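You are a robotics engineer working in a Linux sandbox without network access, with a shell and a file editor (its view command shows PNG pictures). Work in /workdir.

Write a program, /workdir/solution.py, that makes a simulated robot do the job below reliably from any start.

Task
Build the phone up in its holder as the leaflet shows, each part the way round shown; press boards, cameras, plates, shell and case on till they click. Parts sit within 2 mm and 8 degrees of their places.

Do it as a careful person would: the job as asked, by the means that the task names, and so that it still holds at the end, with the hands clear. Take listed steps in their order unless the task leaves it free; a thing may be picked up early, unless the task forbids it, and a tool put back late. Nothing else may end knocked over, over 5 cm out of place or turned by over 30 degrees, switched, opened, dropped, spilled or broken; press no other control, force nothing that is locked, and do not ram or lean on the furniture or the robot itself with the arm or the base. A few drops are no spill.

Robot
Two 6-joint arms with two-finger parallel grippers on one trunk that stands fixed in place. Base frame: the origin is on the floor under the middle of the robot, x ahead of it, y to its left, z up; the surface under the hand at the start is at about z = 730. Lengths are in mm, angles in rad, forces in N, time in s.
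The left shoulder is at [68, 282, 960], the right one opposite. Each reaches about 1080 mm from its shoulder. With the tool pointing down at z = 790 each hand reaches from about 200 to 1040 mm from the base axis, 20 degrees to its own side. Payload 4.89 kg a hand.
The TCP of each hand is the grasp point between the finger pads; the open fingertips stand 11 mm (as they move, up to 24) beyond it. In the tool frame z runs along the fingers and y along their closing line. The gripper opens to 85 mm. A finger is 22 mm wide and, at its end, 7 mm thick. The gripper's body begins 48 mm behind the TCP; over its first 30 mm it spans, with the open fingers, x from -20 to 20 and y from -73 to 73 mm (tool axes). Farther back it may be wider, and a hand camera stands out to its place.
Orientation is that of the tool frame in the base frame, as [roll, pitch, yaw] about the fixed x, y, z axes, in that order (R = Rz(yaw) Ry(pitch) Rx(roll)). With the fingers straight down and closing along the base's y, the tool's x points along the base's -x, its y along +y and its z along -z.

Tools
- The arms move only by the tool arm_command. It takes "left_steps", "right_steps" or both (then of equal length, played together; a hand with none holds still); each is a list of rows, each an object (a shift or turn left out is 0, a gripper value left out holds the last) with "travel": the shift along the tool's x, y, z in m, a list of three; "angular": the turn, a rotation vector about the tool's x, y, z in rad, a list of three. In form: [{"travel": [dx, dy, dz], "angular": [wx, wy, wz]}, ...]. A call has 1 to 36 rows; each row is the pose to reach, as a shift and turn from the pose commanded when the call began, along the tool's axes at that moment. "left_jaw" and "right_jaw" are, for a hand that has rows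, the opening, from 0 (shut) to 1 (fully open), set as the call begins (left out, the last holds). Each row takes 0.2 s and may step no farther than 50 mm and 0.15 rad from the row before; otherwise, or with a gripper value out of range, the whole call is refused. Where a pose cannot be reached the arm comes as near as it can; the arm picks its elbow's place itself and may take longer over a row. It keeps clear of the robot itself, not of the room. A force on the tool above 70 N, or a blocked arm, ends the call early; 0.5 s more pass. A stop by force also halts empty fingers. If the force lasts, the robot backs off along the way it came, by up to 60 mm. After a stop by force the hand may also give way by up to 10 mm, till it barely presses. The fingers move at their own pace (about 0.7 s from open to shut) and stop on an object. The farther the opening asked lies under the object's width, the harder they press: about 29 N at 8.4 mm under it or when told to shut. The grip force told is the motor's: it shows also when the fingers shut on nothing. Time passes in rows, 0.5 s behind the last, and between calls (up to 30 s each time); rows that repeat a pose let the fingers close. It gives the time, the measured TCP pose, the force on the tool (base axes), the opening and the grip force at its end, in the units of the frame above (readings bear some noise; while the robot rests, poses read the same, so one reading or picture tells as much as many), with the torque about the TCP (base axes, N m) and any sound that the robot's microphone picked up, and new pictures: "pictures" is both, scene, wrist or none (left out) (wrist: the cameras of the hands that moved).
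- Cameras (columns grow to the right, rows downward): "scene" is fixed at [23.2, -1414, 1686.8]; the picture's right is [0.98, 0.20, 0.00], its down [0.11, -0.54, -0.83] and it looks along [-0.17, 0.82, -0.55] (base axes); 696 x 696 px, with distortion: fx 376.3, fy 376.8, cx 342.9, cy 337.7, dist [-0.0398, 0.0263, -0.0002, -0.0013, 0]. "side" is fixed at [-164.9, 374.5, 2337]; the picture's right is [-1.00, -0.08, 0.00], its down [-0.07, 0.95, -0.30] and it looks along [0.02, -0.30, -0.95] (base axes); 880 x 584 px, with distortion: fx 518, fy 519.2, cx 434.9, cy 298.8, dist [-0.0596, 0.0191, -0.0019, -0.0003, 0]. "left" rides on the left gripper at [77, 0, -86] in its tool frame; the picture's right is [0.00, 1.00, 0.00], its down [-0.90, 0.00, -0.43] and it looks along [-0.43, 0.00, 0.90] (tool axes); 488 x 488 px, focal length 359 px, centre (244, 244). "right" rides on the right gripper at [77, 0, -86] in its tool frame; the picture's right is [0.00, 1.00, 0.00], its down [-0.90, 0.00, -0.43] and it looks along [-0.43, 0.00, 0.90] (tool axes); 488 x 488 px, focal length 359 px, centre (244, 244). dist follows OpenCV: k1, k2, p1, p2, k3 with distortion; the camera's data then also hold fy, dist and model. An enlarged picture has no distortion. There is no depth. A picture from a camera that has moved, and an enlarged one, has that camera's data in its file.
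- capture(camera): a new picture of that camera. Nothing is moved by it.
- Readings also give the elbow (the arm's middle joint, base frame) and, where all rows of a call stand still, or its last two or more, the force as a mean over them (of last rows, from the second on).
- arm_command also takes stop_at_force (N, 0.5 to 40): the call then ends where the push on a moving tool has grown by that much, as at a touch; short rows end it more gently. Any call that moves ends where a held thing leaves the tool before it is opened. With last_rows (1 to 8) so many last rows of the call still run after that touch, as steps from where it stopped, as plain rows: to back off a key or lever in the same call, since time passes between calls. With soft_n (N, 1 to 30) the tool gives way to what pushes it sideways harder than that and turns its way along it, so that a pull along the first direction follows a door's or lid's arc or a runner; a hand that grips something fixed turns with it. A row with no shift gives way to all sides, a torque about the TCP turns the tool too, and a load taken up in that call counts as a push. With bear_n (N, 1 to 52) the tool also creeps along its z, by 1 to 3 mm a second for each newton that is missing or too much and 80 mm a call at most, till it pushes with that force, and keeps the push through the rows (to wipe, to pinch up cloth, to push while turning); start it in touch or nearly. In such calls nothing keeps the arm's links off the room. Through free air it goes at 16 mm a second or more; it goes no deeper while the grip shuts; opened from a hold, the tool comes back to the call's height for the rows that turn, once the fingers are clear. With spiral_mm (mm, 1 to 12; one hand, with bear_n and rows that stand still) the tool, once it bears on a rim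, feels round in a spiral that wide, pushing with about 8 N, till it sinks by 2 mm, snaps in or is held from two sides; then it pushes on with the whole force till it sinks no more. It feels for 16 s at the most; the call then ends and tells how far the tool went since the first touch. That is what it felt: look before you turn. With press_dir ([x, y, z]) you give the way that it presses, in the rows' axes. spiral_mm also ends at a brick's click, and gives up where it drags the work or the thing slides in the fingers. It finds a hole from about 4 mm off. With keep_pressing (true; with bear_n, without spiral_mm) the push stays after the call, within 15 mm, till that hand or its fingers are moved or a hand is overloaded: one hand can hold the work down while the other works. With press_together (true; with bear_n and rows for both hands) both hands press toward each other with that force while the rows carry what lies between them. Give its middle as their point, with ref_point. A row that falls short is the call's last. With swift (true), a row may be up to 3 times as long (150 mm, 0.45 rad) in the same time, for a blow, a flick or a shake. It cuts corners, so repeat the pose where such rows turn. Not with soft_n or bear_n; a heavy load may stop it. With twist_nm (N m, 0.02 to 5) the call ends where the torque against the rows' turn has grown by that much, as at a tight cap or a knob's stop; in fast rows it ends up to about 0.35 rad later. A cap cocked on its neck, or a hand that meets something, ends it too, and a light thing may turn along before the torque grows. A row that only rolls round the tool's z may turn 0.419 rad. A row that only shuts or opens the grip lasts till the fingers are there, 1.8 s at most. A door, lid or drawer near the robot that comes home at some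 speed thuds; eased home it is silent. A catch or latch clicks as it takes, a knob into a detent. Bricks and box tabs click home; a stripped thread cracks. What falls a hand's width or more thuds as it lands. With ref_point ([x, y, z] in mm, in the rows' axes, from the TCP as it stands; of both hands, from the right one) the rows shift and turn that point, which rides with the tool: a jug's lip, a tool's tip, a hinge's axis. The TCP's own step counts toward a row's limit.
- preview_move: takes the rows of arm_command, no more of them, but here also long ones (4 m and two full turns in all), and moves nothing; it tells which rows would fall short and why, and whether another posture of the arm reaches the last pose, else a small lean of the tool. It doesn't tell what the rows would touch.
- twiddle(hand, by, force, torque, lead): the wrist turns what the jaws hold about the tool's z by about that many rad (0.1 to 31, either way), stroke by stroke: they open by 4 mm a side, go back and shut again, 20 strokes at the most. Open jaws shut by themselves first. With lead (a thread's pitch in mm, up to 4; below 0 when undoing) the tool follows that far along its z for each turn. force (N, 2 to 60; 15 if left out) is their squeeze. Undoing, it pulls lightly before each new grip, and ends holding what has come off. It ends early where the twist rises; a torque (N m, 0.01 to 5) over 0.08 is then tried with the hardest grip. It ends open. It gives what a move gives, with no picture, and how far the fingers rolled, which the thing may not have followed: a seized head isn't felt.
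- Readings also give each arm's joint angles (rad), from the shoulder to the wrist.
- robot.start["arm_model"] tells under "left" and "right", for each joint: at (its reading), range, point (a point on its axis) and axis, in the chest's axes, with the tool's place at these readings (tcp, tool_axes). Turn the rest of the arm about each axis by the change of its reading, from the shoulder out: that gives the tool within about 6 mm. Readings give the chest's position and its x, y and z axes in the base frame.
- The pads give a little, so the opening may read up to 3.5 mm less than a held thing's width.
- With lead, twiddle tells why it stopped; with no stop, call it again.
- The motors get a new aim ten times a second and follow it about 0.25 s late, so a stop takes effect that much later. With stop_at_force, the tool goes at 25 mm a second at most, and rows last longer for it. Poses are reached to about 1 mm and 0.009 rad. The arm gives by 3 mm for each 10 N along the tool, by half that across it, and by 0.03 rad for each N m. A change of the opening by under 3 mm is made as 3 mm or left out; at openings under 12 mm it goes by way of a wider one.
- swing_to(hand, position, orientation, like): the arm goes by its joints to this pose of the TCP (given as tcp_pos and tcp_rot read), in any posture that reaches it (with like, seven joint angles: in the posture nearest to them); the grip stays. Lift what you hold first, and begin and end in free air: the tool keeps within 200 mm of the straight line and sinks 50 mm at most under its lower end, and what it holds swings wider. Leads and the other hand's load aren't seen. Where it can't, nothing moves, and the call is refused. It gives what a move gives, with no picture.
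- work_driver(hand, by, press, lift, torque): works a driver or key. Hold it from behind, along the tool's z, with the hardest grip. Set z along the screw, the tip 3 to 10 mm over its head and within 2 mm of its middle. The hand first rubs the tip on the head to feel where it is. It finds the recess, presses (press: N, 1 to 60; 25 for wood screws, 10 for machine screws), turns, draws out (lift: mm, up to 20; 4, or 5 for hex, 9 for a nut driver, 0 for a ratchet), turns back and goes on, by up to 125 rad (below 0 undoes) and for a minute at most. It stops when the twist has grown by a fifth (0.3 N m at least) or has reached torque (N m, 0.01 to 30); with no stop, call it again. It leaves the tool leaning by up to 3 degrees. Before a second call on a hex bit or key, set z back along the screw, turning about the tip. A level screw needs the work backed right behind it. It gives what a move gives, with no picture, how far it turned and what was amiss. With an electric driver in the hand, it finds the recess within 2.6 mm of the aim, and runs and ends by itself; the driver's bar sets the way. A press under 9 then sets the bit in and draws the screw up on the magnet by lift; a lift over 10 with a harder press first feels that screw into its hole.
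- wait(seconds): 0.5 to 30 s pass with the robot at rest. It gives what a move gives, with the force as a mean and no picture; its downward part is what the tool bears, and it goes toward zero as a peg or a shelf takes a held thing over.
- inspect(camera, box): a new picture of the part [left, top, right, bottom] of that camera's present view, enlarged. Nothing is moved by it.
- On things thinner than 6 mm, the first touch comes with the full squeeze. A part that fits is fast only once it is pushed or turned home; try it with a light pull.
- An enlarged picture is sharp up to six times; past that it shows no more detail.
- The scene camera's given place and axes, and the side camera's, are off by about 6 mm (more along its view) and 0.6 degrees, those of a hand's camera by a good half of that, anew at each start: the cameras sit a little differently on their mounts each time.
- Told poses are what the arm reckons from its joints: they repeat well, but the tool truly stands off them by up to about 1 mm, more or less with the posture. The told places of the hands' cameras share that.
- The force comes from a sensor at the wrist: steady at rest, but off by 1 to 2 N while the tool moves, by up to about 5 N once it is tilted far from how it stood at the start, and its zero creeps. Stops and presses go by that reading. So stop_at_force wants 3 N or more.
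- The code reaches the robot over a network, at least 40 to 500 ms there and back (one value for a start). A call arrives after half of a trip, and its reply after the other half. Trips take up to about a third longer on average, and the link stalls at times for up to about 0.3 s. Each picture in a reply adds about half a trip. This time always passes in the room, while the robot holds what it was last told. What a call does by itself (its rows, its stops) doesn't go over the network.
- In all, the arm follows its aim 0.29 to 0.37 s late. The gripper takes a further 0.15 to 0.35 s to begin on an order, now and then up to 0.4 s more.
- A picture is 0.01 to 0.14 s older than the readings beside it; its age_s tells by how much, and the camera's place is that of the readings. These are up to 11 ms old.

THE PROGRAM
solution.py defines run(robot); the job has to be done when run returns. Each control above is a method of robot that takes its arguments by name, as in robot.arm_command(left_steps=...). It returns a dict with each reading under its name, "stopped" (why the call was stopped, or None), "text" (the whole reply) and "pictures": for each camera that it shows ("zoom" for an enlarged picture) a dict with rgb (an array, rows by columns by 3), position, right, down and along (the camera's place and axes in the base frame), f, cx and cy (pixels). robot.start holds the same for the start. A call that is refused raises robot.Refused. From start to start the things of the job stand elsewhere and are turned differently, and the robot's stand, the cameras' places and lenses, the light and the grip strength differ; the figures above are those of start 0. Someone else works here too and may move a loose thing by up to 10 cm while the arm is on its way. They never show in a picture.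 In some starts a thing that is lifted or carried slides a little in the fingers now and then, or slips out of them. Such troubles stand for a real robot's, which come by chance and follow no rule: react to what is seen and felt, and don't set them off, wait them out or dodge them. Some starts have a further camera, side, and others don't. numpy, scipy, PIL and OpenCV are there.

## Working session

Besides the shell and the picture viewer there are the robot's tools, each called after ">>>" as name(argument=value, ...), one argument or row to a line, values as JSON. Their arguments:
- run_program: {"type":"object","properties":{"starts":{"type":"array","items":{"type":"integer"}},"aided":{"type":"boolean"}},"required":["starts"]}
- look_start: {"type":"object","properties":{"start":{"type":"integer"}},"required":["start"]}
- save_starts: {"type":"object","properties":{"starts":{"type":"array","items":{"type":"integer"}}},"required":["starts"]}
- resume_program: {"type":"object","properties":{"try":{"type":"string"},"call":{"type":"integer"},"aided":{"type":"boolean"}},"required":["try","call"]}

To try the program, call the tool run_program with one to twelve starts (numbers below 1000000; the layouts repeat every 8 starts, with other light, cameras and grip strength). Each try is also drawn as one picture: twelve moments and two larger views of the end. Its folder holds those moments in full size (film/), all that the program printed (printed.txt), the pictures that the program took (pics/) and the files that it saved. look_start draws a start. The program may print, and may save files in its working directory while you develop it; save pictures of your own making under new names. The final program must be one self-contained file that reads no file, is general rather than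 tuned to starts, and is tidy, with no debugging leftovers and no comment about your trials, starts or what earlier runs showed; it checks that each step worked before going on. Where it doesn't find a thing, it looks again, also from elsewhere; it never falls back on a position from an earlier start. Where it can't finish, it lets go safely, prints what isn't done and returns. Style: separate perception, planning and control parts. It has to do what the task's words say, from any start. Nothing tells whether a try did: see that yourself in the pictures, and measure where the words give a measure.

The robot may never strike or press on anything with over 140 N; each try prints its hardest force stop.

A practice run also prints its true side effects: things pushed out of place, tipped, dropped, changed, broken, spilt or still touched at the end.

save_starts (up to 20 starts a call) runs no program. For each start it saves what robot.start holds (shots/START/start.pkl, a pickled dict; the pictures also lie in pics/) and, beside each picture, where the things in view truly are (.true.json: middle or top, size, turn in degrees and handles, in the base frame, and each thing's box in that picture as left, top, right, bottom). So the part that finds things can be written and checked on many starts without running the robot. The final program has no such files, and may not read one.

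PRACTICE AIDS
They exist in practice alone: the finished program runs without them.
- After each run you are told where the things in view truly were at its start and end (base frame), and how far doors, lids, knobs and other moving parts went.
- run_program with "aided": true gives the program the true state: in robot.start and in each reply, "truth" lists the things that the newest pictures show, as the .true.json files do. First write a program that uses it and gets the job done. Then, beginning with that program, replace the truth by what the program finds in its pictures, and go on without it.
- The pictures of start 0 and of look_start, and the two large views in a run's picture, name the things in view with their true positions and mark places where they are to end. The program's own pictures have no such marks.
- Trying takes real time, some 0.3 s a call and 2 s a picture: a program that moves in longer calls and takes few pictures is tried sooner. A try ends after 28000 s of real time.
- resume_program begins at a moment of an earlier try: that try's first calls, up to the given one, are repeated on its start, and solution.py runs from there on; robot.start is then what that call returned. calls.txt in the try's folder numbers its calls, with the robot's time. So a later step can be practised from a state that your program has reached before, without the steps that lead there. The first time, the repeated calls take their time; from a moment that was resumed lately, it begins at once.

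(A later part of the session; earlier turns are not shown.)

```bash
cd /workdir/dev; cat src/30_planning.py src/40_control.py
```

```text
# ======================================================================================
# Planning
# ======================================================================================
# A solid is a box, held as the 4 x 4 matrix that maps the cube from -1 to 1 onto it.
# The tip frame has the tool's axes and its origin midway between the ends of the fingers.

WIDEST, FOCAL, PIXELS = 85.0, 359.0, 488
CAMERA = pose((77, 0, -86), [[0, -0.9025, -0.4307], [1, 0, 0], [0, -0.4307, 0.9025]])
PAD_HALF_WIDTH, PAD_THICKNESS = 11.0, 7.5
BITE = 2.5              # how far the pads should reach below a part's upper edge
MAX_YAW, MAX_TILT = rad(125), rad(52)
CUBE = box_corners((-1, -1, -1), (1, 1, 1))

Grasp = namedtuple('Grasp', 'tips width slack way')
Grasp.__doc__ = "The tip frame in the part's frame, the width gripped, the play of each open finger, the way out."
Plan = namedtuple('Plan', 'cost grasp goal')


def finger_length(opening):
    """How far the fingertips stand beyond the TCP: they swing on links of 57 mm."""
    return 24.6 - 57 + np.sqrt(57 ** 2 - ((opening - 11) / 2) ** 2)


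def upright(yaw=0.0, pitch=0.0):
    """The tool pointing down, leant forwards and then turned about the vertical, in degrees."""
    return turn(EZ, rad(yaw)) @ turn(EY, rad(pitch) + np.pi)


def viewpoint(point, orientation, distance):
    """The tool pose of that orientation at which the camera looks at the point from that distance."""
    camera = orientation @ CAMERA
    return placed(camera, point - distance * camera[:3, 2]) @ inv(CAMERA)


def solid(x0, x1, y0, y1, z0, z1):
    return pose(((x0 + x1) / 2, (y0 + y1) / 2, (z0 + z1) / 2), np.diag([x1 - x0, y1 - y0, z1 - z0]) / 2)


def part_solids(part):
    shape = SHAPES[part.name]
    return np.array([solid(p.x - p.sx / 2, p.x + p.sx / 2, p.y - p.sy / 2, p.y + p.sy / 2, p.z0, p.z1 + 0.7 * (p.corner * 2 == p.sx))
                     for p in shape.prisms if p.z1 > p.z0])


def hand_solids(width, slack=0.0):
    """The fingers, swept from that width to their open place, then palm, camera and wrist; in the tip frame."""
    inner, outer = width / 2, width / 2 + slack + PAD_THICKNESS
    fingers = [solid(-half, half, *sorted((s * inner, s * (outer + back))), -72, -start)
               for s in (1, -1) for half, back, start in ((PAD_HALF_WIDTH, 0, 0), (8, 7, 6))]
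    return np.array(fingers + [solid(-22, 22, -75, 75, -110, -50), solid(55, 100, -25, 25, -150, -100),
                               solid(-48, 48, -48, 48, -330, -100)])


def grown(solids, sideways, upwards):
    """The solids made larger by a margin to the sides and above."""
    solids = np.array(solids)
    edges = solids[:, :3, :3]
    lengths = norm(edges, axis=1, keepdims=True)
    edges *= 1 + np.where(np.abs(edges[:, 2:]) > 0.7 * lengths, upwards, sideways) / lengths
    return solids


def corners_of(solids):
    return np.vstack([apply(S, CUBE) for S in solids])


def headroom(moving, fixed, way=EZ, offsets=((0, 0, 0),)):
    """For each offset of the moving solids: how far they must go along way to be clear of the fixed ones for good."""
    a, b = (s.reshape(-1, 3, 4) for s in np.broadcast_arrays(moving[:, None, :3], fixed[None, :, :3]))
    ea, eb = (unit(s[..., :3].swapaxes(1, 2)) for s in (a, b))
    axes = np.concatenate([ea, eb, np.cross(ea[:, :, None], eb[:, None]).reshape(-1, 9, 3)], 1)
    axes = unit(np.where(norm(axes, axis=2, keepdims=True) < 1e-3, way, axes))
    axes *= np.where(axes @ way < 0, -1, 1)[..., None]
    reach = (np.abs(axes @ a[..., :3]).sum(2) + np.abs(axes @ b[..., :3]).sum(2))[..., None]
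    gap, moves = axes @ (a - b)[..., 3:], axes @ np.transpose(offsets)
    rate = np.maximum(axes @ way, 1e-6)[..., None]
    enter, leave = ((-reach - gap - moves) / rate).max(1), ((reach - gap - moves) / rate).min(1)
    return np.where(enter < leave, leave, -np.inf).max(0)


def near(solids, point, distance):
    """Those of the solids that come within that distance of the point."""
    inside = np.clip(np.einsum('kij,j->ki', inv(solids), np.r_[point, 1]), -1, 1)
    return solids[norm(np.einsum('kij,kj->ki', solids, inside)[:, :3] - point, axis=1) < distance]


def up_axis(T):
    """The axis of the thing's own frame that points most nearly upwards."""
    k = np.argmax(np.abs(T[2, :3]))
    return np.eye(3)[k] * np.sign(T[2, k])


def best_way_round(part, T, frame):
    """Of the poses that look the same as T, the one that is turned least from frame."""
    alike = [T @ turn(EZ, 2 * np.pi * k / part.ways) for k in range(part.ways)]
    return min(alike, key=lambda other: angle_between(other, frame))


def posture_cost(tool, bench):
    """How awkward the tool's orientation is; infinite where it shouldn't be used."""
    own = inv(bench) @ tool
    lean, yaw = np.arccos(np.clip(-own[2, 2], -1, 1)), abs(np.arctan2(-own[0, 1], own[1, 1]))
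    return 1.5 * lean + 1.5 * lean ** 2 + 0.2 * yaw if lean < MAX_TILT and yaw < MAX_YAW else np.inf


def grasp_families(part, T):
    """For each closing direction and pitch: the tips' orientation and places (part's frame), the width, the costs."""
    body = part_solids(part)[0]
    half, up = np.diag(body)[:3], up_axis(T)
    for closing in np.vstack([np.eye(3), -np.eye(3)]):
        width = 2 * half @ np.abs(closing)
        if closing @ up or not 4 < width < WIDEST - 10:
            continue
        along = np.cross(up, closing)
        length, top = 2 * half @ np.abs(along), body[:3, 3] + up * half
        span = min(length / 2 + 7, 14)
        offsets, depths = (g.reshape(-1, 1) for g in np.meshgrid(np.arange(-span, span + 0.1, 0.7), np.arange(-6, 5, 0.35)))
        places = top + offsets * along - depths * up
        spots = np.linspace(-0.5, 0.5, 41) * min(length, 60)
        for pitch in rad([0, -12, 12, -25, 25, -40, 40, -50, 50]):
            R = pose(rotation=np.c_[along, closing, -up]) @ turn(EY, pitch)
            edge = (top + spots[:, None] * along - places[:, None]) @ R[:3, :3]
            inside = np.minimum(2 * (PAD_HALF_WIDTH - np.abs(edge[..., 0])), -edge[..., 2])
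            bite = np.clip(inside / BITE, 0, 1)
            covered = bite.mean(1) * min(length, 60)
            hold = np.minimum(covered / min(length, 12), bite.max(1))
            off_centre = np.abs(bite @ spots) / np.maximum(bite.sum(1), 1e-6)
            cost = 9 * (1 - hold) ** 1.5 + 0.1 * off_centre + 0.02 * np.abs(offsets[:, 0]) + 0.1 * np.abs(inside.max(1) - BITE - 0.5)
            good = (hold > 0.2) & (inside.max(1) < 9)
            yield R, places[good], width, cost[good]


def plan_handling(part, T, goals, bench, obstacles, guide):
    """The best grasp of the part at T that can also set it down at one of the goals, or None.

    Up to the height guide above a goal, its walls lead a part that is let go.
    """
    plans = []
    here = near(obstacles, T[:3, 3], 130)
    for R, places, width, cost in grasp_families(part, T):
        if not len(places) or not np.isfinite(posture_cost(T @ R, bench)):
            continue
        closing = T[:3, :3] @ R[:3, 1]
        way = unit(EZ - closing[2] * closing)
        cost = cost + posture_cost(T @ R, bench)
        slack, crowding = np.zeros(len(places)), np.full(len(places), np.inf)
        for play, margin, penalty in ((1.2, 0.4, 3.0), (1.7, 0.8, 1.2), (2.5, 1.3, 0.0)):
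            hand = T @ R @ hand_solids(width, play)
            free = headroom(hand, grown(here, margin, 0.15 + margin / 4), way, places @ T[:3, :3].T) <= 0
            slack[free], crowding[free] = play, penalty
        usable = np.isfinite(crowding)
        places, slack, cost = places[usable], slack[usable], (cost + crowding)[usable]
        for goal, extra in goals if usable.any() else ():
            if not np.isfinite(posture_cost(goal @ R, bench)):
                continue
            drop = release_height(goal @ R, width, obstacles, places @ goal[:3, :3].T)
            total = cost + 0.5 * drop + 1.5 * np.maximum(drop - guide, 0) + posture_cost(goal @ R, bench) + extra
            total[drop > guide + (3 if guide else 0.6)] = np.inf
            k = total.argmin()
            plans.append(Plan(total[k], Grasp(placed(R, places[k]), width, slack[k], way), goal))
    return min((plan for plan in plans if np.isfinite(plan.cost)), key=lambda plan: plan.cost, default=None)


def release_height(tips, width, obstacles, offsets=((0, 0, 0),), margin=0.8):
    """How far above that pose the fingers must stay so that they can open."""
    there = grown(near(obstacles, tips[:3, 3], 130), margin, 0.35)
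    return np.maximum(headroom(tips @ hand_solids(width, 1.8), there, EZ, offsets), 0)


class Bench:
    """What one arm knows of the bench, in the terms of its own readings."""

    def __init__(self, side, chassis, fitted):
        self.side, self.chassis, self.fitted = side, chassis, fitted
        self.tray = None
        self.loose = {}

    def height(self, level):
        return self.chassis[2, 3] + level

    def seat(self, part):
        return self.chassis @ shift(*part.seat)

    def stand(self, part):
        return self.tray @ shift(*part.stand, PEDESTAL - TRAY)

    def pedestal(self, part):
        x, y = SHAPES[part.name].size[:2] * PEDESTAL_SHARE / 2
        return self.stand(part) @ solid(-x, x, -y, y, MAT - PEDESTAL, 0)

    def supports(self):
        """The table, the holder with the chassis, the tray and its pedestals."""
        x, y = SHAPES['tray'].size[:2] / 2
        fixed = [self.chassis @ solid(-500, 500, -600, 600, MAT - 30, MAT), self.tray @ solid(-x, x, -y, y, MAT - TRAY - 5, 0)]
        fixed += [self.chassis @ solid(*block[:4], MAT, block[4]) for block in CHASSIS_BLOCKS]
        return np.array(fixed + [self.pedestal(part) for part in PARTS if part.side == self.side])

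    def neighbours(self, but):
        """The loose parts, with room for what a distant picture leaves open."""
        return [S for part, T in self.loose.items() if part != but for S in grown(T @ part_solids(part), 1, 3)]

    def obstacles(self, but):
        """All that the hand must keep off, the unknown things behind and beside the work area included."""
        beyond = [shift(105, 0, MAT) @ turn(EY, rad(24)) @ solid(0, 300, -600, 600, 0, 400),
                  solid(-250, 200, 340, 600, MAT, 115), solid(-250, 200, -600, -340, MAT, 115)]
        fitted = [S for part in self.fitted if part != but for S in self.seat(part) @ part_solids(part)]
        return np.array([*self.supports(), *(self.chassis @ np.array(beyond)), *fitted, *self.neighbours(but)])

    def rested(self, part, T):
        """A measured pose, levelled if it is nearly level and set on what bears it if it nearly is."""
        shape = SHAPES[part.name]
        if angle_between(T, levelled(T)) < rad(4):
            T = centred(shape, levelled(T), apply(T, shape.middle))
            levels = (MAT, TRAY, PEDESTAL)
        else:
            levels = (MAT, TRAY)
        lowest = corners_of(T @ part_solids(part))[:, 2].min()
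        bearing = [self.height(level) - lowest for level in levels]
        gap = min(bearing, key=abs)
        return shift(z=gap) @ T if abs(gap) < 1.4 else T

    def stands(self, part, lie, turning):
        """Poses on free pedestals where the part can wait, lying so, each with a cost.

        For turning it over, the fingers must be able to reach down beside the pedestal.
        """
        shape, options = SHAPES[part.name], []
        for owner in (other for other in PARTS if other.side == self.side):
            for quarter in range(4):
                T = turn(EZ, quarter * np.pi / 2) @ lie
                size, room = np.abs(T[:3, :3]) @ shape.size, SHAPES[owner.name].size[:2] * PEDESTAL_SHARE
                T = centred(shape, self.stand(owner) @ T, apply(self.stand(owner), (0, 0, size[2] / 2)))
                others = np.array(self.neighbours(part) or [self.chassis @ solid(-1, 1, -1, 1, -1, 1)])
                if np.any(room < 0.3 * size[:2]) or headroom(grown(T @ part_solids(part), 4, 0), others)[0] > 0:
                    continue
                if turning and size[1] > room[1] + 2 and size[1] >= size[0] - 1:
                    options.append((T, owner.stand[0] / 30))
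                elif not turning and np.all(room < size[:2] - 1):
                    options.append((T, 0.5 * (owner != part) + 4 * (quarter % (4 // part.ways) > 0) + owner.stand[0] / 300))
        return sorted(options, key=lambda option: option[1])[:6]

    def plan(self, part, T):
        """The next handling of the part: to its seat if a grasp allows that, else to a pedestal in a better lie."""
        obstacles, seat = self.obstacles(part), [(self.seat(part), 0)]
        direct = plan_handling(part, T, seat, self.chassis, obstacles, part.guide)
        ideal = plan_handling(part, self.stand(part), seat, self.chassis, obstacles, part.guide)
        if direct and (not ideal or direct.cost < ideal.cost + 1.2):
            return direct
        up, same = up_axis(T), pose(rotation=np.round((turn(EZ, -heading_of(levelled(T))) @ levelled(T))[:3, :3]))
        choices = [self.stands(part, np.eye(4), False)]
        if up[2] < 1:
            choices += [self.stands(part, turn(EX, np.pi / 2), True)] if up[2] < 0 else []
            choices += [self.stands(part, same, True)]
        for goals in choices:
            plan = plan_handling(part, T, goals, self.chassis, obstacles, 0)
            if plan and plan.cost < 12 and not (direct and direct.cost < ideal.cost + 0.4 * plan.cost):
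                return plan
        return direct


# ======================================================================================
# Control
# ======================================================================================

class Trouble(Exception):
    """A step did not go as planned."""


def glide(start, end, step, angle=0.13):
    """Poses on the straight way from start to end, the end included."""
    x = untwist(inv(start) @ end)
    count = int(max(1, np.ceil(norm(x[:3]) / step - 1e-6), np.ceil(norm(x[3:]) / angle)))
    return [start @ twist(x * k / count) for k in range(1, count + 1)]


def nearest_on_path(poses, T):
    """The pose on the path through these poses that lies nearest to T."""
    dense = poses[:1] + [P for A, B in zip(poses, poses[1:]) for P in glide(A, B, 0.1, 0.002)]
    return min(dense, key=lambda P: norm(P[:3, 3] - T[:3, 3]) + 20 * angle_between(P, T))


class Arm:
    """One arm with its gripper and camera."""

    def __init__(self, robot, side):
        self.robot, self.side = robot, side
        self.mount = np.eye(4)      # how the camera sits, as against its told place
        self.stretch = 0.0          # how much longer the fingers are, as that camera sees it
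        self.load = np.zeros((0, 3))    # corners of what the hand holds, in the tool's frame
        self.clicks = 0
        self.read(robot.start)
        self.aim = self.tcp

    def read(self, reply):
        rotation = Rotation.from_euler('xyz', reply[self.side + '_tcp_rot']).as_matrix()
        self.tcp = pose(reply[self.side + '_tcp_pos'], rotation)
        self.force = np.array(reply[self.side + '_contact_force'], float)
        self.opening = float(reply[self.side + '_opening'])
        self.stopped = reply['stopped']
        self.clicks += sum(line.startswith('sound') and 'click' in line for line in reply['text'].splitlines())

    def tips(self, opening):
        """The tip frame in the tool's frame."""
        return shift(z=finger_length(opening) + self.stretch)

    def play(self, poses, jaw=None, **options):
        """Runs through the poses; tells whether that went without a stop."""
        for first in range(0, len(poses), 36):
            batch = poses[first:first + 36]
            rows = [untwist(inv(self.aim) @ T) for T in batch]
            options[self.side + '_steps'] = [dict(travel=(x[:3] / 1000).tolist(), angular=x[3:].tolist()) for x in rows]
            if jaw is not None:
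                options[self.side + '_jaw'] = float(np.clip(jaw / WIDEST, 0, 1))
            self.read(self.robot.arm_command(**options))
            if self.stopped:
                on_path = "row's line" in self.stopped
                self.aim = nearest_on_path([self.aim] + batch, self.tcp) if on_path else self.tcp
                return False
            self.aim = batch[-1]
        return True

    def go(self, *targets, step=40.0, rest=1, **options):
        poses = [self.aim]
        for target in targets:
            poses += glide(poses[-1], target, step)
        return self.play(poses[1:] + poses[-1:] * rest, **options)

    def set_jaw(self, opening):
        self.go(self.aim, jaw=opening, rest=4)

    def above(self, T, height):
        """T, raised if need be so that fingers and load are above that height."""
        ends = apply(self.tips(11), box_corners((-PAD_HALF_WIDTH, -12 - self.opening / 2, 0), (PAD_HALF_WIDTH, 12 + self.opening / 2, 0)))
        return shift(z=max(0.0, height - apply(T, np.vstack([ends, self.load]))[:, 2].min())) @ T

    def travel(self, target, height, jaw=None):
        """Goes up to that height, across and down to the target."""
        step, angle = (20, 0.09) if len(self.load) else (45, 0.14)
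        poses = [self.aim]
        start, end = self.above(self.aim, height), self.above(target, height)
        if start[2, 3] > self.aim[2, 3] + 0.5:
            poses += glide(self.aim, start, step / 2) + [start]
            if jaw is not None:
                self.play(poses[1:])
                poses = [self.aim]
        poses += [self.above(T, height) for T in glide(start, end, step, angle)]
        if end[2, 3] > target[2, 3] + 0.5:
            poses += [end] + glide(end, target, step / 3)
        if not self.play(poses[1:] + [target] * 2, jaw) or norm(self.tcp[:3, 3] - target[:3, 3]) > 4:
            raise Trouble(f'the {self.side} arm did not get where it was sent ({self.stopped})')

    def trim(self, way=EZ):
        """Takes a step down in free air and corrects the aim by what the tool then reads sideways.

        The arm ignores changes of under a millimetre, so the correction comes with the next step.
        """
        self.go(shift(*(-2.2 * way)) @ self.aim, rest=2)
        miss = self.tcp[:3, 3] - self.aim[:3, 3]
        turned = twist(np.r_[0, 0, 0, 0.8 * untwist(inv(self.aim) @ self.tcp)[3:]])
        self.aim = shift(*(0.6 * (miss - (miss @ way) * way))) @ self.aim @ turned

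    def lower(self, target, way=EZ, force=4):
        """Goes down along way to the target, or till it touches; gives the distance left."""
        last = shift(*(2.2 * way)) @ target
        if (self.aim[:3, 3] - last[:3, 3]) @ way < 1 or self.go(last, step=2.2, rest=0, stop_at_force=force):
            self.go(target, step=3.3, rest=2)
        return (self.tcp[:3, 3] - target[:3, 3]) @ way

    def feel(self, target, force=3):
        """Creeps towards the target till it touches; tells whether it did."""
        return not self.go(target, step=1.0, rest=1, stop_at_force=force)

    def lean(self, direction, force):
        """Pushes on what the tool touches till that force is borne."""
        self.go(shift(*(direction * force / 2)) @ self.aim, step=1.2, rest=2, stop_at_force=force)

    def look(self, point=None, radius=None):
        """A picture; enlarged to a ball of that radius about the point, if these are given."""
        if point is None:
            picture = self.robot.capture(camera=self.side)['pictures'][self.side]
        else:
            q = apply(inv(self.tcp @ CAMERA @ self.mount), point)
            half = int(np.clip(FOCAL * radius / q[2], 41, PIXELS // 2))
            u, v = np.clip(q[:2] / q[2] * FOCAL + PIXELS / 2, half, PIXELS - half).astype(int).tolist()
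            picture = self.robot.inspect(camera=self.side, box=[u - half, v - half, u + half, v + half])['pictures']['zoom']
        view = View(picture, self.mount)
        if self.opening > WIDEST - 3:
            for finger in (self.tcp @ self.tips(self.opening) @ hand_solids(self.opening - 2))[:4]:
                view.hide(apply(finger, CUBE))
        return view
```

```bash
cd /workdir/dev; cat src/50_job.py hooks.py build.py lib.py t_search.py t_meas.py t_plan.py t_cal.py t_fit.py
```

```text
# ======================================================================================
# The job
# ======================================================================================

TABLE_HEIGHT = 730.0
CLICK_FORCES = (12, 22, 32, 40)


class Worker:
    """One arm's share of the job."""

    def __init__(self, robot, side, fitted):
        self.arm, self.fitted = Arm(robot, side), fitted
        self.sign = 1 if side == 'left' else -1
        self.parts = [part for part in PARTS if part.side == side]
        self.home = placed(upright(), (470, 290 * self.sign, TABLE_HEIGHT + 250))
        self.bench = None

    # ---- Getting about and looking ----

    def travel(self, target, jaw=None):
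        self.arm.travel(target, self.bench.height(SAFE) if self.bench else TABLE_HEIGHT + 100, jaw)

    def park(self):
        self.travel(self.home, WIDEST)

    def view(self, point, yaw, pitch, distance, radius=None):
        """A picture of the point with the open hand turned and leant so, in degrees."""
        frame = pose(rotation=self.bench.chassis[:3, :3]) if self.bench else np.eye(4)
        self.travel(viewpoint(point, frame @ upright(yaw, pitch), distance), WIDEST)
        return self.arm.look(point, radius) if radius else self.arm.look()

    def close_views(self, part, T):
        shape = SHAPES[part.name]
        middle = apply(T, shape.middle)
        return [self.view(middle, 0, pitch, 200 + shape.radius / 2, shape.radius + 11) for pitch in (27, -10)]

    # ---- Learning the bench ----

    def get_bearings(self):
        """Finds the chassis and the tray, and by the empty chassis calibrates the camera and the fingers."""
        arm = self.arm
        for x, y in ((560, 0), (560, 200), (560, -200), (400, 0)):
            view = self.view(np.array([x, y, TABLE_HEIGHT]), 0, 25, 380)
            score, chassis = find_flat('chassis from afar', view, TABLE_HEIGHT - MAT, rad(np.arange(0, 360, 8)), 3)
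            if score < 1:
                continue
            self.bench = Bench(arm.side, chassis, self.fitted)
            middle = apply(chassis, (0, 0, FLOOR))
            views = [self.view(middle, yaw * self.sign, pitch, 200, 72) for yaw, pitch in ((0, 25), (0, -10), (60, 0), (-90, 0))]
            mount, chassis, quality = calibrate(views, chassis)
            if quality > 0.75:
                break
            self.bench = None
        else:
            raise Trouble('no empty chassis is to be seen')
        arm.mount, self.bench.chassis = mount, chassis
        floor = chassis @ shift(0, -10, FLOOR) @ upright() @ inv(arm.tips(0))
        self.travel(shift(z=8) @ floor, 0)
        if not arm.feel(shift(z=-6) @ floor):
            raise Trouble('the floor of the chassis is not where it was seen')
        arm.go(shift(z=-1.2) @ arm.aim)
        arm.stretch += arm.tcp[2, 3] - floor[2, 3]
        view = self.view(apply(chassis, (-40, 190 * self.sign, TRAY)), 0, 25, 420)
        score, self.bench.tray = find_flat('tray', view, self.bench.height(TRAY), heading(chassis) + rad(np.arange(-30, 31, 3)), 4)
        if score < 1:
            raise Trouble(f'the {arm.side} tray is not to be seen')

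    def survey(self):
        """Looks over the tray and notes where its parts lie now."""
        bench = self.bench
        view = self.view(bench.tray[:3, 3], 0, 25, 400, 142)
        waiting = sorted((part for part in self.parts if part not in self.fitted), key=lambda part: -SHAPES[part.name].radius)
        known, bench.loose = bench.loose, {}

        def note(part, sighting):
            if sighting.score() > 0.85:
                bench.loose[part] = sighting.pose
                view.hide(apply(sighting.pose, SHAPES[part.name].corners))

        for part in waiting:
            if part in known:
                note(part, glimpse(SHAPES[part.name], view, known[part]))
        for part in waiting:
            if part not in bench.loose:
                note(part, search(part, view, bench.height(TRAY + 4))[0])
        return view

    def examine(self, part, T):
        """The part's pose from close by, if it lies at about T."""
        for _ in range(2):
            sighting = measure(part, self.close_views(part, T), T)
            moved = norm(apply(sighting.pose, SHAPES[part.name].middle) - apply(T, SHAPES[part.name].middle))
            if sighting.score() < 0.8:
                return None
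            T = sighting.pose
            if moved < 9:
                break
        return best_way_round(part, self.bench.rested(part, T), self.bench.chassis)

    def locate(self, part):
        self.survey()
        if part in self.bench.loose:
            T = self.examine(part, self.bench.loose[part])
            if T is not None:
                self.bench.loose[part] = T
                return T
        raise Trouble(f'the {part.name} is not to be found')

    # ---- Handling a part ----

    def pick(self, part, T, grasp):
        """Grips the part and lifts it a little; gives its pose in the tool's frame."""
        arm, shape = self.arm, SHAPES[part.name]
        tool = grasp.tips @ inv(arm.tips(grasp.width))
        rise = shape.size.max() * np.sin(tilt(inv(levelled(T)) @ T)) / 2 + 14
        self.travel(shift(*(rise * grasp.way)) @ T @ tool, grasp.width + 2 * grasp.slack)
        arm.trim(grasp.way)
        sighting = follow(part, arm.look(apply(T, shape.middle), shape.radius + 5), T, arm.tcp)
        if sighting.score() < 0.7 or norm(sighting.pose[:3, 3] - T[:3, 3]) > 2.5:
            raise Trouble(f'the {part.name} no longer lies where it was')
        T = shift(*(sighting.pose[:2, 3] - T[:2, 3])) @ T
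        if arm.lower(T @ tool, grasp.way) > 1.5:
            raise Trouble(f'the fingers met something beside the {part.name}')
        arm.set_jaw(grasp.width - 6)
        if not -4 < arm.opening - grasp.width < 1.5:
            arm.set_jaw(grasp.width + 2 * grasp.slack)
            raise Trouble(f'the fingers did not close on the {part.name}')
        held = inv(arm.tcp) @ T
        held[1, 3] -= apply(held, part_solids(part)[0][:3, 3])[1]
        arm.load = apply(held, shape.corners)
        self.bench.loose.pop(part, None)
        arm.go(shift(z=6) @ arm.aim, step=2, rest=0)
        return held

    def check_hold(self, part, held, width):
        """The part's pose in the tool's frame as the camera sees it now."""
        arm, shape = self.arm, SHAPES[part.name]
        if arm.opening < width - 4:
            raise Trouble(f'the {part.name} slipped out of the fingers')
        T = arm.tcp @ held
        view = arm.look(apply(T, shape.middle), shape.radius + 5)
        sighting = in_hand(part, view, T, arm.tcp)
        if sighting.score() < 0.6:
            raise Trouble(f'the {part.name} is not seen in the fingers')
        held = inv(arm.tcp) @ sighting.pose
        arm.load = apply(held, shape.corners)
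        return held

    def set_down(self, part, held, width, goal):
        """Carries the part to the goal and lets it go there."""
        arm, bench = self.arm, self.bench
        self.travel(shift(z=bench.height(SAFE - 8) - goal[2, 3]) @ goal @ inv(held))
        held = self.check_hold(part, held, width)
        drop = release_height(goal @ inv(held) @ arm.tips(width), width, bench.obstacles(part), margin=0.4)[0]
        target = shift(z=drop) @ goal @ inv(held)
        arm.go(shift(z=max(bench.height(14.5) - goal[2, 3] - drop, 7) if goal[2, 3] > bench.height(0) else 7) @ target, step=5)
        arm.trim()
        left = arm.lower(target)
        print('  drop %.1f left %.1f' % (drop, left), arm.force, untwist(inv(goal) @ arm.tcp @ held)[:3])
        self.check_hold(part, held, width)
        self.let_go(width)

    def let_go(self, width):
        arm = self.arm
        arm.set_jaw(width + 3.6)
        arm.load = arm.load[:0]
        arm.go(shift(z=8) @ arm.aim, step=2.7, rest=0)

    def press(self, part):
        """Presses the part into its seat with the shut fingers; gives how far it then stands proud."""
        arm, shape = self.arm, SHAPES[part.name]
        x, y, pitch = part.thumb
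        top = corners_of(self.bench.seat(part) @ part_solids(part))[:, 2].max()
        spot = placed(self.bench.chassis, apply(self.bench.seat(part), (x, y, 0)))
        spot[2, 3] = top
        target = spot @ upright(0, pitch) @ shift(x=-PAD_HALF_WIDTH * np.sign(pitch)) @ inv(arm.tips(0))
        self.travel(shift(z=8) @ target, 0)
        arm.trim()
        arm.feel(shift(z=-3) @ target)
        heard = arm.clicks
        print('  touch', arm.tcp[2, 3] - target[2, 3], heard)
        for force in CLICK_FORCES if part.clicks else (6,):
            arm.lean(-EZ, force)
            print('  press', force, arm.tcp[2, 3] - target[2, 3], arm.force, arm.clicks - heard)
            if arm.clicks > heard:
                break
        proud = arm.tcp[2, 3] - target[2, 3]
        arm.go(shift(z=8) @ target, step=4)
        return proud

    def fit(self, part):
        """Brings the part to its seat and makes it fast."""
        for _ in range(8):
            T = self.locate(part)
            plan = self.bench.plan(part, T)
            if plan is None:
                raise Trouble(f'there is no way to grip the {part.name}')
            held = self.pick(part, T, plan.grasp)
            self.set_down(part, held, plan.grasp.width, plan.goal)
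            if np.allclose(plan.goal, self.bench.seat(part)):
                T = self.examine(part, plan.goal)
                self.press(part)
                T = self.examine(part, plan.goal)
                self.fitted.append(part)
                return
            self.bench.loose[part] = plan.goal


def assemble(workers, fitted):
    for side in ('right', 'left'):
        if workers[side].bench is None:
            workers[side].get_bearings()
            if side == 'right':
                workers[side].park()
    busy = workers['left']
    for part in PARTS[len(fitted):]:
        if workers[part.side] is not busy:
            busy.park()
            busy = workers[part.side]
        busy.fit(part)
    busy.park()


def run(robot):
    fitted = []
    workers = {side: Worker(robot, side, fitted) for side in ('left', 'right')}
    assemble(workers, fitted)
# ---------------- dev hooks ----------------
import pickle, base64, time, traceback, builtins
np.set_printoptions(precision=2, suppress=True, linewidth=170)
STATE = None
SKIP = ()
class Spy:
    def __init__(s, robot, n=0): s._r, s.n, s.start, s.Refused, s.truth, s.log = robot, n, robot.start, robot.Refused, {}, []
    def __getattr__(s, k):
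        f = getattr(s._r, k)
        def g(**a):
            r = f(**a); s.n += 1
            for t in r.get('truth') or []: s.truth[t['name']] = t
            for l in r.get('text', '').splitlines():
                if l.startswith('sound') or 'heard' in l: print('  #%d' % s.n, l[:150])
            if r.get('stopped') and 'changed by as much' not in r['stopped']: print('  #%d' % s.n, r['stopped'][:170])
            return r
        return g
SPY = None; WORKERS = None; REC = []
def rel(T, part):
    b = WORKERS[part.side].bench; x = untwist(inv(b.chassis) @ T); return '%s %s' % (x[:3].round(1), np.degrees(x[3:]).round(1))
def off(A, B):
    x = untwist(inv(A) @ B); return '%s %s' % (x[:3], np.degrees(x[3:]).round(1))
def wrap(owner, name, after):
    f = owner[name] if isinstance(owner, dict) else getattr(owner, name)
    def g(*a, **k):
        r = f(*a, **k); after(r, *a, **k); return r
    owner.__setitem__(name, g) if isinstance(owner, dict) else setattr(owner, name, g)
def _look(v, arm, *a): v.call = SPY.n
wrap(Arm, 'look', _look)
def rec(kind, part, views, T, r, tool=None):
    REC.append(dict(kind=kind, part=part.name, calls=[v.call for v in views], poses=[v.pose for v in views], clear=[np.packbits(v.clear) for v in views] if any(v.clear[8:-8,8:-8].min()==0 for v in views) else None, T=T, out=r.pose, tool=tool, score=(r.edges, r.colour), chassis=WORKERS[part.side].bench.chassis))
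def _m(r, part, views, T):
    rec('measure', part, views, T, r); b = WORKERS[part.side].bench
    print(' #%d measure %.2f/%.2f' % (SPY.n, r.edges, r.colour), 'seat ' + off(b.seat(part), best_way_round(part, r.pose, b.chassis)) if norm(r.pose[:2, 3] - b.seat(part)[:2, 3]) < 15 else rel(r.pose, part))
wrap(globals(), 'measure', _m)
def _f(kind):
    def g(r, part, view, T, tool): rec(kind, part, [view], T, r, tool); print(' #%d %s %.2f/%.2f' % (SPY.n, kind, r.edges, r.colour), off(T, r.pose), 'open %.1f' % WORKERS[part.side].arm.opening)
    return g
wrap(globals(), 'follow', _f('follow')); wrap(globals(), 'in_hand', _f('in_hand'))
def _p(p, b, part, T):
    if p is None: return print(' no plan')
    g = p.grasp; e = lambda M: '%.0f/%.0f' % (np.degrees(np.arctan2(-M[0, 1], M[1, 1])), np.degrees(np.arccos(min(1, -M[2, 2]))))
    print(' plan %.1f w %.1f slack %.1f at %s pick %s -> %s %s' % (p.cost, g.width, g.slack, g.tips[:3, 3].round(1), e(T @ g.tips), (inv(b.chassis) @ p.goal)[:3, 3].round(), e(p.goal @ g.tips)))
wrap(Bench, 'plan', _p)
def _b(r, w): print('bearings', w.arm.side, w.bench.chassis[:3, 3], 'stretch %.2f' % w.arm.stretch, 'tray', off(w.bench.chassis, w.bench.tray))
wrap(Worker, 'get_bearings', _b)
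def _s(r, w):
    miss = [p.name for p in w.parts if p not in w.fitted and p not in w.bench.loose]
    if miss: print(' #%d survey misses' % SPY.n, miss)
wrap(Worker, 'survey', _s)
def state():
    return dict(n=SPY.n, fitted=[p.name for p in WORKERS['left'].fitted], **{k: dict(mount=w.arm.mount, stretch=w.arm.stretch, aim=w.arm.aim, chassis=w.bench.chassis, tray=w.bench.tray, loose={p.name: T for p, T in w.bench.loose.items()}) for k, w in WORKERS.items() if w.bench})
STATES = {}
_fit = Worker.fit
def fit(w, part):
    STATES[SPY.n] = state(); print('== %s (call %d, cpu %.0f)' % (part.name, SPY.n, time.process_time()))
    if part.name in SKIP: return w.fitted.append(part)
    return _fit(w, part)
Worker.fit = fit
_assemble = assemble
def assemble(workers, fitted):
    global WORKERS
    WORKERS = workers
    if STATE:
        PN = {p.name: p for p in PARTS}; fitted += [PN[n] for n in STATE['fitted']]
        for k, w in workers.items():
            d = STATE[k]; w.arm.mount, w.arm.stretch, w.arm.aim = d['mount'], d['stretch'], d['aim']
            w.bench = Bench(k, d['chassis'], fitted); w.bench.tray = d['tray']; w.bench.loose = {PN[n]: T for n, T in d['loose'].items()}
    return (globals().get('experiment') or _assemble)(workers, fitted)
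_run = run
def run(robot):
    global SPY
    SPY = Spy(robot, STATE['n'] if STATE else 0)
    try: _run(SPY)
    except Exception: print(traceback.format_exc()[-900:])
    finally:
        if WORKERS and all(w.bench for w in WORKERS.values()): STATES[SPY.n] = state()
        pickle.dump(dict(rec=REC, states=STATES), open('dev.pkl', 'wb')); print('end call', SPY.n, 'cpu %.0f' % time.process_time()); print('.' * 1500)
"""build.py [hooks.py] [x.py ...] [@run:call]"""
import sys,glob,os,pickle,base64
d=os.path.dirname(os.path.abspath(__file__))
src=''.join(open(f).read() for f in sorted(glob.glob(d+'/src/[0-9]*.py')))
src=src.rstrip('\n')+'\n'
for f in sys.argv[1:]:
    if f.startswith('@'):
        r,c=f[1:].split(':'); st=pickle.load(open(f'{d}/../runs/{r}/dev.pkl','rb'))['states'][int(c)]
        src+='\nSTATE = pickle.loads(base64.b64decode(%r))\n'%base64.b64encode(pickle.dumps(st))
    elif '=' in f: src+='\n'+f+'\n'
    else: src+='\n\n'+open(f).read()
open(d+'/../solution.py','w').write(src)
import glob, os, pickle, time, sys
_d=os.path.dirname(os.path.abspath(__file__))
for _f in sorted(glob.glob(_d+'/src/[0-9]*.py')): exec(compile(open(_f).read(),_f,'exec'))
np.set_printoptions(precision=2,suppress=True,linewidth=170)
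def ld(s,n,m=np.eye(4),run='005'): return View(pickle.load(open(f'{_d}/../runs/{run}_start{s}/{n}.pkl','rb'))['pic'],m)
def overlay(view,items,gain=True,rot=True):
    a=view.rgb.astype(float)
    if gain: a=np.clip(a/np.percentile(a,99.7),0,1)**0.75*255
    a=np.ascontiguousarray(a.astype(np.uint8)); a[view.clear==0]//=2
    for sh,T in items:
        for p in view.project(apply(T,sh.outline(view,T)[0])): cv2.circle(a,tuple(np.round(p*16).astype(int)),14,(0,255,0),-1,cv2.LINE_AA,4)
    return a[::-1,::-1].copy() if rot else a
def sheet(ims,cols,out,size=None):
    if size: ims=[cv2.resize(i,(size,size),interpolation=cv2.INTER_AREA) for i in ims]
    ims=ims+[ims[0]*0]*(-len(ims)%cols)
    cv2.imwrite(f'{_d}/../pics/{out}.png',np.vstack([np.hstack(ims[i:i+cols]) for i in range(0,len(ims),cols)])[...,::-1])
TN={'battery':'lithium battery','SIM carrier':'sim carrier'}
RIGHT=('battery','SIM carrier','rear shell','bumper case')
NAMES=[n for n in LOOKS if 'chassis' not in n and 'tray' not in n]
PN={p.name:p for p in PARTS}
def tviews(s,n,cal,ks=(0,1,2)): return [ld(s,TN.get(n,n).replace(' ','_')+str(k),cal[s,'r' if n in RIGHT else 'l'][0]) for k in ks]
def truth(s,n): return pickle.load(open(f'{_d}/../runs/005_start{s}/truth.pkl','rb'))[TN.get(n,n)]
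from lib import *
cal=pickle.load(open('cal.pkl','rb')); fits=pickle.load(open('fits.pkl','rb'))
for s in range(8,16):
    line=[]; t0=time.time()
    for h,side in (('l','left'),('r','right')):
        m,C=cal[s,h]
        sc,T=find_flat('chassis from afar',ld(s,h+'wide'),750,rad(np.arange(0,360,8)),3); line.append('chassis %.2f %s'%(sc,(T[:3,3]-C[:3,3]).round(1)))
        v=ld(s,h+'tray',m)
        for part in sorted((p for p in PARTS if p.side==side),key=lambda p:-SHAPES[p.name].radius):
            sh=SHAPES[part.name]; r=search(part,v,C[2,3]+TRAY+4)
            e=[norm((apply(x.pose,sh.middle)-apply(fits[s,part.name],sh.middle))[:2]) for x in r]
            wrong=max([x.score() for x,d in zip(r,e) if d>6] or [0])
            line.append('%s %.2f/%.2f%s'%(part.name[:4],r[0].score(),wrong,'' if e[0]<3 else ' OFF %.1f'%e[0]))
            v.hide(apply(r[0].pose,sh.corners))
    print(s,' '.join(line),'%.0fs'%(time.time()-t0))
from lib import *
cal=pickle.load(open('cal.pkl','rb')); fits=pickle.load(open('fits.pkl','rb'))
for p in PARTS:
    line=[]; t0=time.time()
    for s in range(8,16):
        t=truth(s,p.name); sh=SHAPES[p.name]; T=centred(sh,turn(EZ,rad(t['yaw']+94)),np.array(t['centre'])+[1,-1,2])
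        f=measure(p,tviews(s,p.name,cal,(0,1)),T); z=corners_of(f.pose@part_solids(p))[:,2].min()-cal[s,p.side[0]][1][2,3]
        line.append('%.2f t%.0f/%d z%.1f'%(f.score(),np.degrees(tilt(f.pose)),t['tilt'],z-min((-17,-10),key=lambda l:abs(l-z))))
    print(p.name[:7],'|'.join(line),'%.1fs'%((time.time()-t0)/8))
from lib import *
cal=pickle.load(open('cal.pkl','rb')); fits=pickle.load(open('fits.pkl','rb'))
def desc(b,part,T,p):
    if p is None: return 'NONE'
    g=p.grasp; tool=inv(b.chassis)@T@g.tips; gt=inv(b.chassis)@p.goal
    drop=release_height(p.goal@g.tips,g.width,b.obstacles(part))[0]
    e=lambda M: 'yaw %4.0f lean %2.0f'%(np.degrees(np.arctan2(-M[0,1],M[1,1])),np.degrees(np.arccos(min(1,-M[2,2]))))
    return 'cost %4.1f w %4.1f slack %.1f at %s pick %s -> %s %s %s drop %.1f'%(p.cost,g.width,g.slack,g.tips[:3,3].round(1),e(tool),gt[:3,3].round(),up_axis(gt).astype(int),e(gt@g.tips),drop)
if __name__=='__main__':
  seen=set()
  for s in range(8,16):
    fitted=[]; B={}
    for side in('left','right'):
        b=B[side]=Bench(side,cal[s,side[0]][1],fitted); b.tray=b.chassis@shift(-47.5,197.5 if side=='left' else -197.5,TRAY)
        b.loose={p:b.rested(p,fits[s,p.name]) for p in PARTS if p.side==side}
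    for part in PARTS:
        b=B[part.side]
        if part.name!='SIM carrier':
          for k in range(5):
            T=best_way_round(part,b.loose[part],b.chassis); t0=time.time(); p=b.plan(part,T); dt=time.time()-t0
            key=(part.name,round(p.cost) if p else -1,k)
            if key not in seen or k or p is None or np.any(p.goal!=b.seat(part)): print(s%8,part.name[:9].ljust(9),'t%3.0f'%np.degrees(tilt(T)),desc(b,part,T,p),'%.1fs'%dt)
            seen.add(key)
            if p is None or np.all(p.goal==b.seat(part)): break
            b.loose[part]=p.goal
        del b.loose[part]; fitted.append(part)
from lib import *
out={}
for s in range(8,16):
    for h in 'lr':
        t=time.time()
        V=[ld(s,f'{h}cal{k}') for k in range(4)]
        m,C,q=calibrate(V,shift(580,0,750))
        x=untwist(m); print(s,h,x[:3],np.degrees(x[3:]),C[:3,3],'%.2f q %.2f'%(np.degrees(heading(C)),q),'%.1fs'%(time.time()-t))
        out[s,h]=(m,C)
pickle.dump(out,open('cal.pkl','wb'))
from lib import *
cal=pickle.load(open('cal.pkl','rb')); out={}; ims=[]
for n in NAMES:
    sh=SHAPES[n]; t0=time.time(); line=[]
    for s in range(8,16):
        t=truth(s,n); V=tviews(s,n,cal)
        T=turn(EZ,rad(t['yaw']+90))
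        if t['tilt']>170: T=T@turn(EX,np.pi)
        T=centred(sh,T,np.array(t['centre']))
        f=stereo_fit(sh,V,leanings(sh,T,[0],rad([15,28])))
        out[s,n]=f.pose
        line.append('%.2f/%.2f t%.0f/%d'%(f.edges,f.colour,np.degrees(tilt(f.pose)),t['tilt']))
        if s==9: ims.append(overlay(V[2],[(sh,f.pose)]))
    print(n[:9].ljust(9),' | '.join(line),'%.1fs'%((time.time()-t0)/8))
pickle.dump(out,open('fits.pkl','wb')); sheet(ims,5,'a',380)
```

```bash
cd /workdir/dev; cat t_v.py; (timeout 280 python t_search.py; timeout 280 python t_meas.py) 2>&1 | cut -c1-260
```

```text
from lib import *
cal=pickle.load(open('cal.pkl','rb')); fits=pickle.load(open('fits.pkl','rb'))
for n in ('large camera','small camera','earpiece'):
  sh=SHAPES[n]
  for s in range(8,16):
    C=cal[s,'l'][1]; v=ld(s,'ltray',cal[s,'l'][0]); out=[]
    def face(views,f): return np.concatenate([edge_support(sh,w,T)[sh.owner[sh.outline(w,T)[2]]>1] for w,T in zip(views,f.poses)]+[np.zeros(4)]).mean()
    T=fits[s,n]; T=centred(sh,turn(EZ,heading(T)),apply(T,sh.middle))
    for G in (T,C@shift(-140,252,-15.5),C@shift(-140,257,-15.5),C@shift(40,140,-15.5)):
        f=glimpse(sh,v,G); out.append('%.2f/%.2f'%(f.score(),face([v],f)))
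    V=tviews(s,n,cal,(0,1)); f=stereo_fit(sh,V,[T]); out.append('close %.2f/%.2f'%(f.score(),face(V,f)))
    if n=='large camera' or s in(8,14): print(n[:5],s,'grain %.3f %.3f'%(v.grain,V[0].grain),*out)
8 chassis 1.72 [0.1 2.1 0.6] ante 1.36/0.72 main 1.20/0.81 boar 1.46/0.73 loud 1.32/0.92 char 1.27/0.83 larg 1.17/1.23 OFF 59.6 earp 1.15/1.06 vibr 1.46/1.26 smal 1.13/0.97 chassis 1.64 [-3.7 -1.3 -0.9] bump 1.37/0.81 rear 1.13/0.65 batt 1.43/0.58 SIM  1.38/0.
9 chassis 1.60 [-0.3 -0.7  1. ] ante 1.41/0.81 main 1.31/0.78 boar 1.45/0.75 loud 1.38/0.94 char 1.36/0.81 larg 1.21/1.22 earp 1.18/0.95 vibr 1.45/1.32 smal 1.17/0.90 chassis 1.57 [-3.3 -0.4 -0.3] bump 1.37/0.84 rear 1.04/0.61 batt 1.43/0.60 SIM  1.28/0.65 8s
10 chassis 1.58 [-1.4  0.7  0.9] ante 1.37/0.83 main 1.25/0.82 boar 1.45/0.74 loud 1.35/0.94 char 1.36/0.79 larg 1.11/1.35 OFF 97.9 earp 1.22/0.97 vibr 1.44/1.31 smal 1.14/0.91 chassis 1.57 [-3.6  0.7 -0.4] bump 1.26/0.88 rear 1.18/0.71 batt 1.40/0.63 SIM  1.3
11 chassis 1.57 [1.1 1.6 1.3] ante 1.35/0.85 main 1.16/0.77 boar 1.35/0.70 loud 1.36/0.91 char 1.29/0.80 larg 1.22/1.35 OFF 187.2 earp 1.21/1.04 vibr 1.45/1.12 smal 1.22/0.95 chassis 1.59 [-2.2  0.8 -0.3] bump 1.40/0.85 rear 1.24/0.69 batt 1.41/0.63 SIM  1.34/
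12 chassis 1.65 [-2.3 -1.7  0.9] ante 1.35/0.73 main 1.15/0.80 boar 1.46/0.73 loud 1.36/0.95 char 1.34/0.82 larg 1.20/1.33 earp 1.17/0.94 vibr 1.44/1.22 smal 1.20/0.89 chassis 1.60 [-1.7 -4.3 -0.2] bump 1.37/0.80 rear 1.21/0.71 batt 1.43/0.61 SIM  1.22/0.58 8s
13 chassis 1.70 [-4.6  3.7  1. ] ante 1.35/0.83 main 1.18/0.82 boar 1.43/0.75 loud 1.32/0.87 char 1.33/0.76 larg 1.15/1.33 earp 1.18/1.05 vibr 1.44/1.30 smal 1.08/0.81 chassis 1.64 [-1.8  1.6 -0.9] bump 1.33/0.81 rear 1.19/0.66 batt 1.40/0.69 SIM  1.32/0.56 9s
14 chassis 1.54 [-0.5 -1.7  1.3] ante 1.39/0.71 main 1.24/0.76 boar 1.45/0.71 loud 1.34/0.92 char 1.37/0.76 larg 1.10/1.25 earp 1.09/1.09 OFF 190.4 vibr 1.46/1.22 smal 1.17/0.84 chassis 1.63 [ 1.1 -3.3 -0.4] bump 1.37/0.83 rear 1.13/0.64 batt 1.45/0.68 SIM  1.
15 chassis 1.65 [-3.6 -1.9  0.7] ante 1.35/0.81 main 1.19/0.75 boar 1.43/0.73 loud 1.26/0.87 char 1.33/0.80 larg 1.23/1.33 OFF 60.1 earp 1.13/0.96 vibr 1.46/1.24 smal 1.16/0.93 chassis 1.68 [-0.2  0.3 -0.9] bump 1.42/0.83 rear 1.15/0.69 batt 1.44/0.62 SIM  1.3
main bo 1.29 t0/0 z0.3|1.19 t24/24 z0.3|1.26 t17/17 z-0.1|1.26 t0/0 z0.5|1.29 t0/0 z0.3|1.22 t21/20 z0.3|1.28 t0/0 z0.3|1.27 t0/0 z0.2 0.4s
large c 1.25 t153/0 z-1.6|1.29 t152/0 z-1.7|1.28 t153/0 z-1.5|1.22 t152/0 z-1.6|1.26 t153/0 z-1.7|1.27 t153/0 z-1.3|1.26 t153/0 z-1.7|1.22 t153/0 z-2.1 0.9s
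small c 1.28 t0/0 z0.2|1.27 t0/0 z0.2|1.30 t0/0 z0.2|1.28 t0/0 z0.1|1.29 t0/0 z-0.0|1.31 t0/0 z0.3|1.30 t0/0 z-0.5|1.28 t0/0 z-0.7 0.6s
vibrati 1.22 t0/0 z0.3|1.27 t14/0 z0.3|1.30 t0/0 z0.4|1.30 t0/0 z-0.4|1.25 t0/0 z0.2|1.24 t0/0 z0.4|1.25 t0/0 z-0.1|1.19 t0/0 z-0.0 0.5s
earpiec 1.36 t0/0 z0.3|1.38 t0/0 z0.1|1.39 t0/0 z-0.0|1.34 t0/0 z0.6|1.36 t0/0 z0.1|1.32 t20/20 z0.3|1.37 t180/180 z0.2|1.34 t0/0 z0.1 0.7s
chargin 1.13 t22/24 z0.5|1.16 t23/24 z0.3|1.19 t0/0 z-0.1|1.12 t0/0 z-0.1|1.17 t0/0 z-0.0|1.18 t0/0 z0.1|1.19 t0/0 z-0.0|1.21 t0/0 z-0.3 0.4s
loudspe 1.40 t0/0 z-0.1|1.38 t0/0 z-0.1|1.37 t0/0 z0.1|1.31 t0/0 z0.4|1.40 t0/0 z-0.1|1.34 t0/0 z0.4|1.36 t0/0 z0.1|1.39 t0/0 z-0.2 0.4s
battery 1.18 t0/0 z1.2|1.17 t4/0 z-0.9|1.26 t2/0 z0.5|1.20 t0/0 z0.8|1.10 t0/0 z1.3|1.17 t0/0 z1.3|1.17 t0/0 z1.2|1.13 t0/0 z1.0 0.4s
board s 1.35 t19/18 z-0.5|1.36 t15/14 z-1.2|1.38 t0/0 z0.1|1.26 t29/28 z0.4|1.35 t19/18 z-0.0|1.35 t21/20 z-0.0|1.40 t0/0 z0.0|1.36 t0/0 z-0.1 0.4s
antenna 1.37 t0/0 z-0.1|1.38 t0/0 z-0.1|1.37 t0/0 z-0.0|1.33 t10/10 z-0.1|1.33 t19/18 z-0.1|1.37 t0/0 z0.2|1.37 t0/0 z0.1|1.37 t0/0 z0.1 0.3s
rear sh 1.39 t0/0 z-0.3|1.31 t0/0 z0.2|1.36 t0/0 z0.1|1.31 t0/0 z0.1|1.34 t0/0 z0.2|1.37 t0/0 z-0.0|1.36 t0/0 z0.0|1.35 t0/0 z-0.0 0.4s
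SIM car 1.24 t0/0 z-0.6|1.22 t34/35 z-0.5|1.15 t29/30 z0.5|1.12 t28/30 z0.5|1.24 t28/29 z-0.5|1.23 t0/0 z-0.5|1.24 t0/0 z-0.2|1.25 t0/0 z-0.2 0.3s
bumper  1.34 t0/0 z-0.2|1.33 t0/0 z0.2|1.27 t0/0 z0.4|1.34 t0/0 z0.1|1.34 t0/0 z0.4|1.33 t0/0 z0.2|1.33 t0/0 z-0.0|1.35 t0/0 z0.1 0.4s
```

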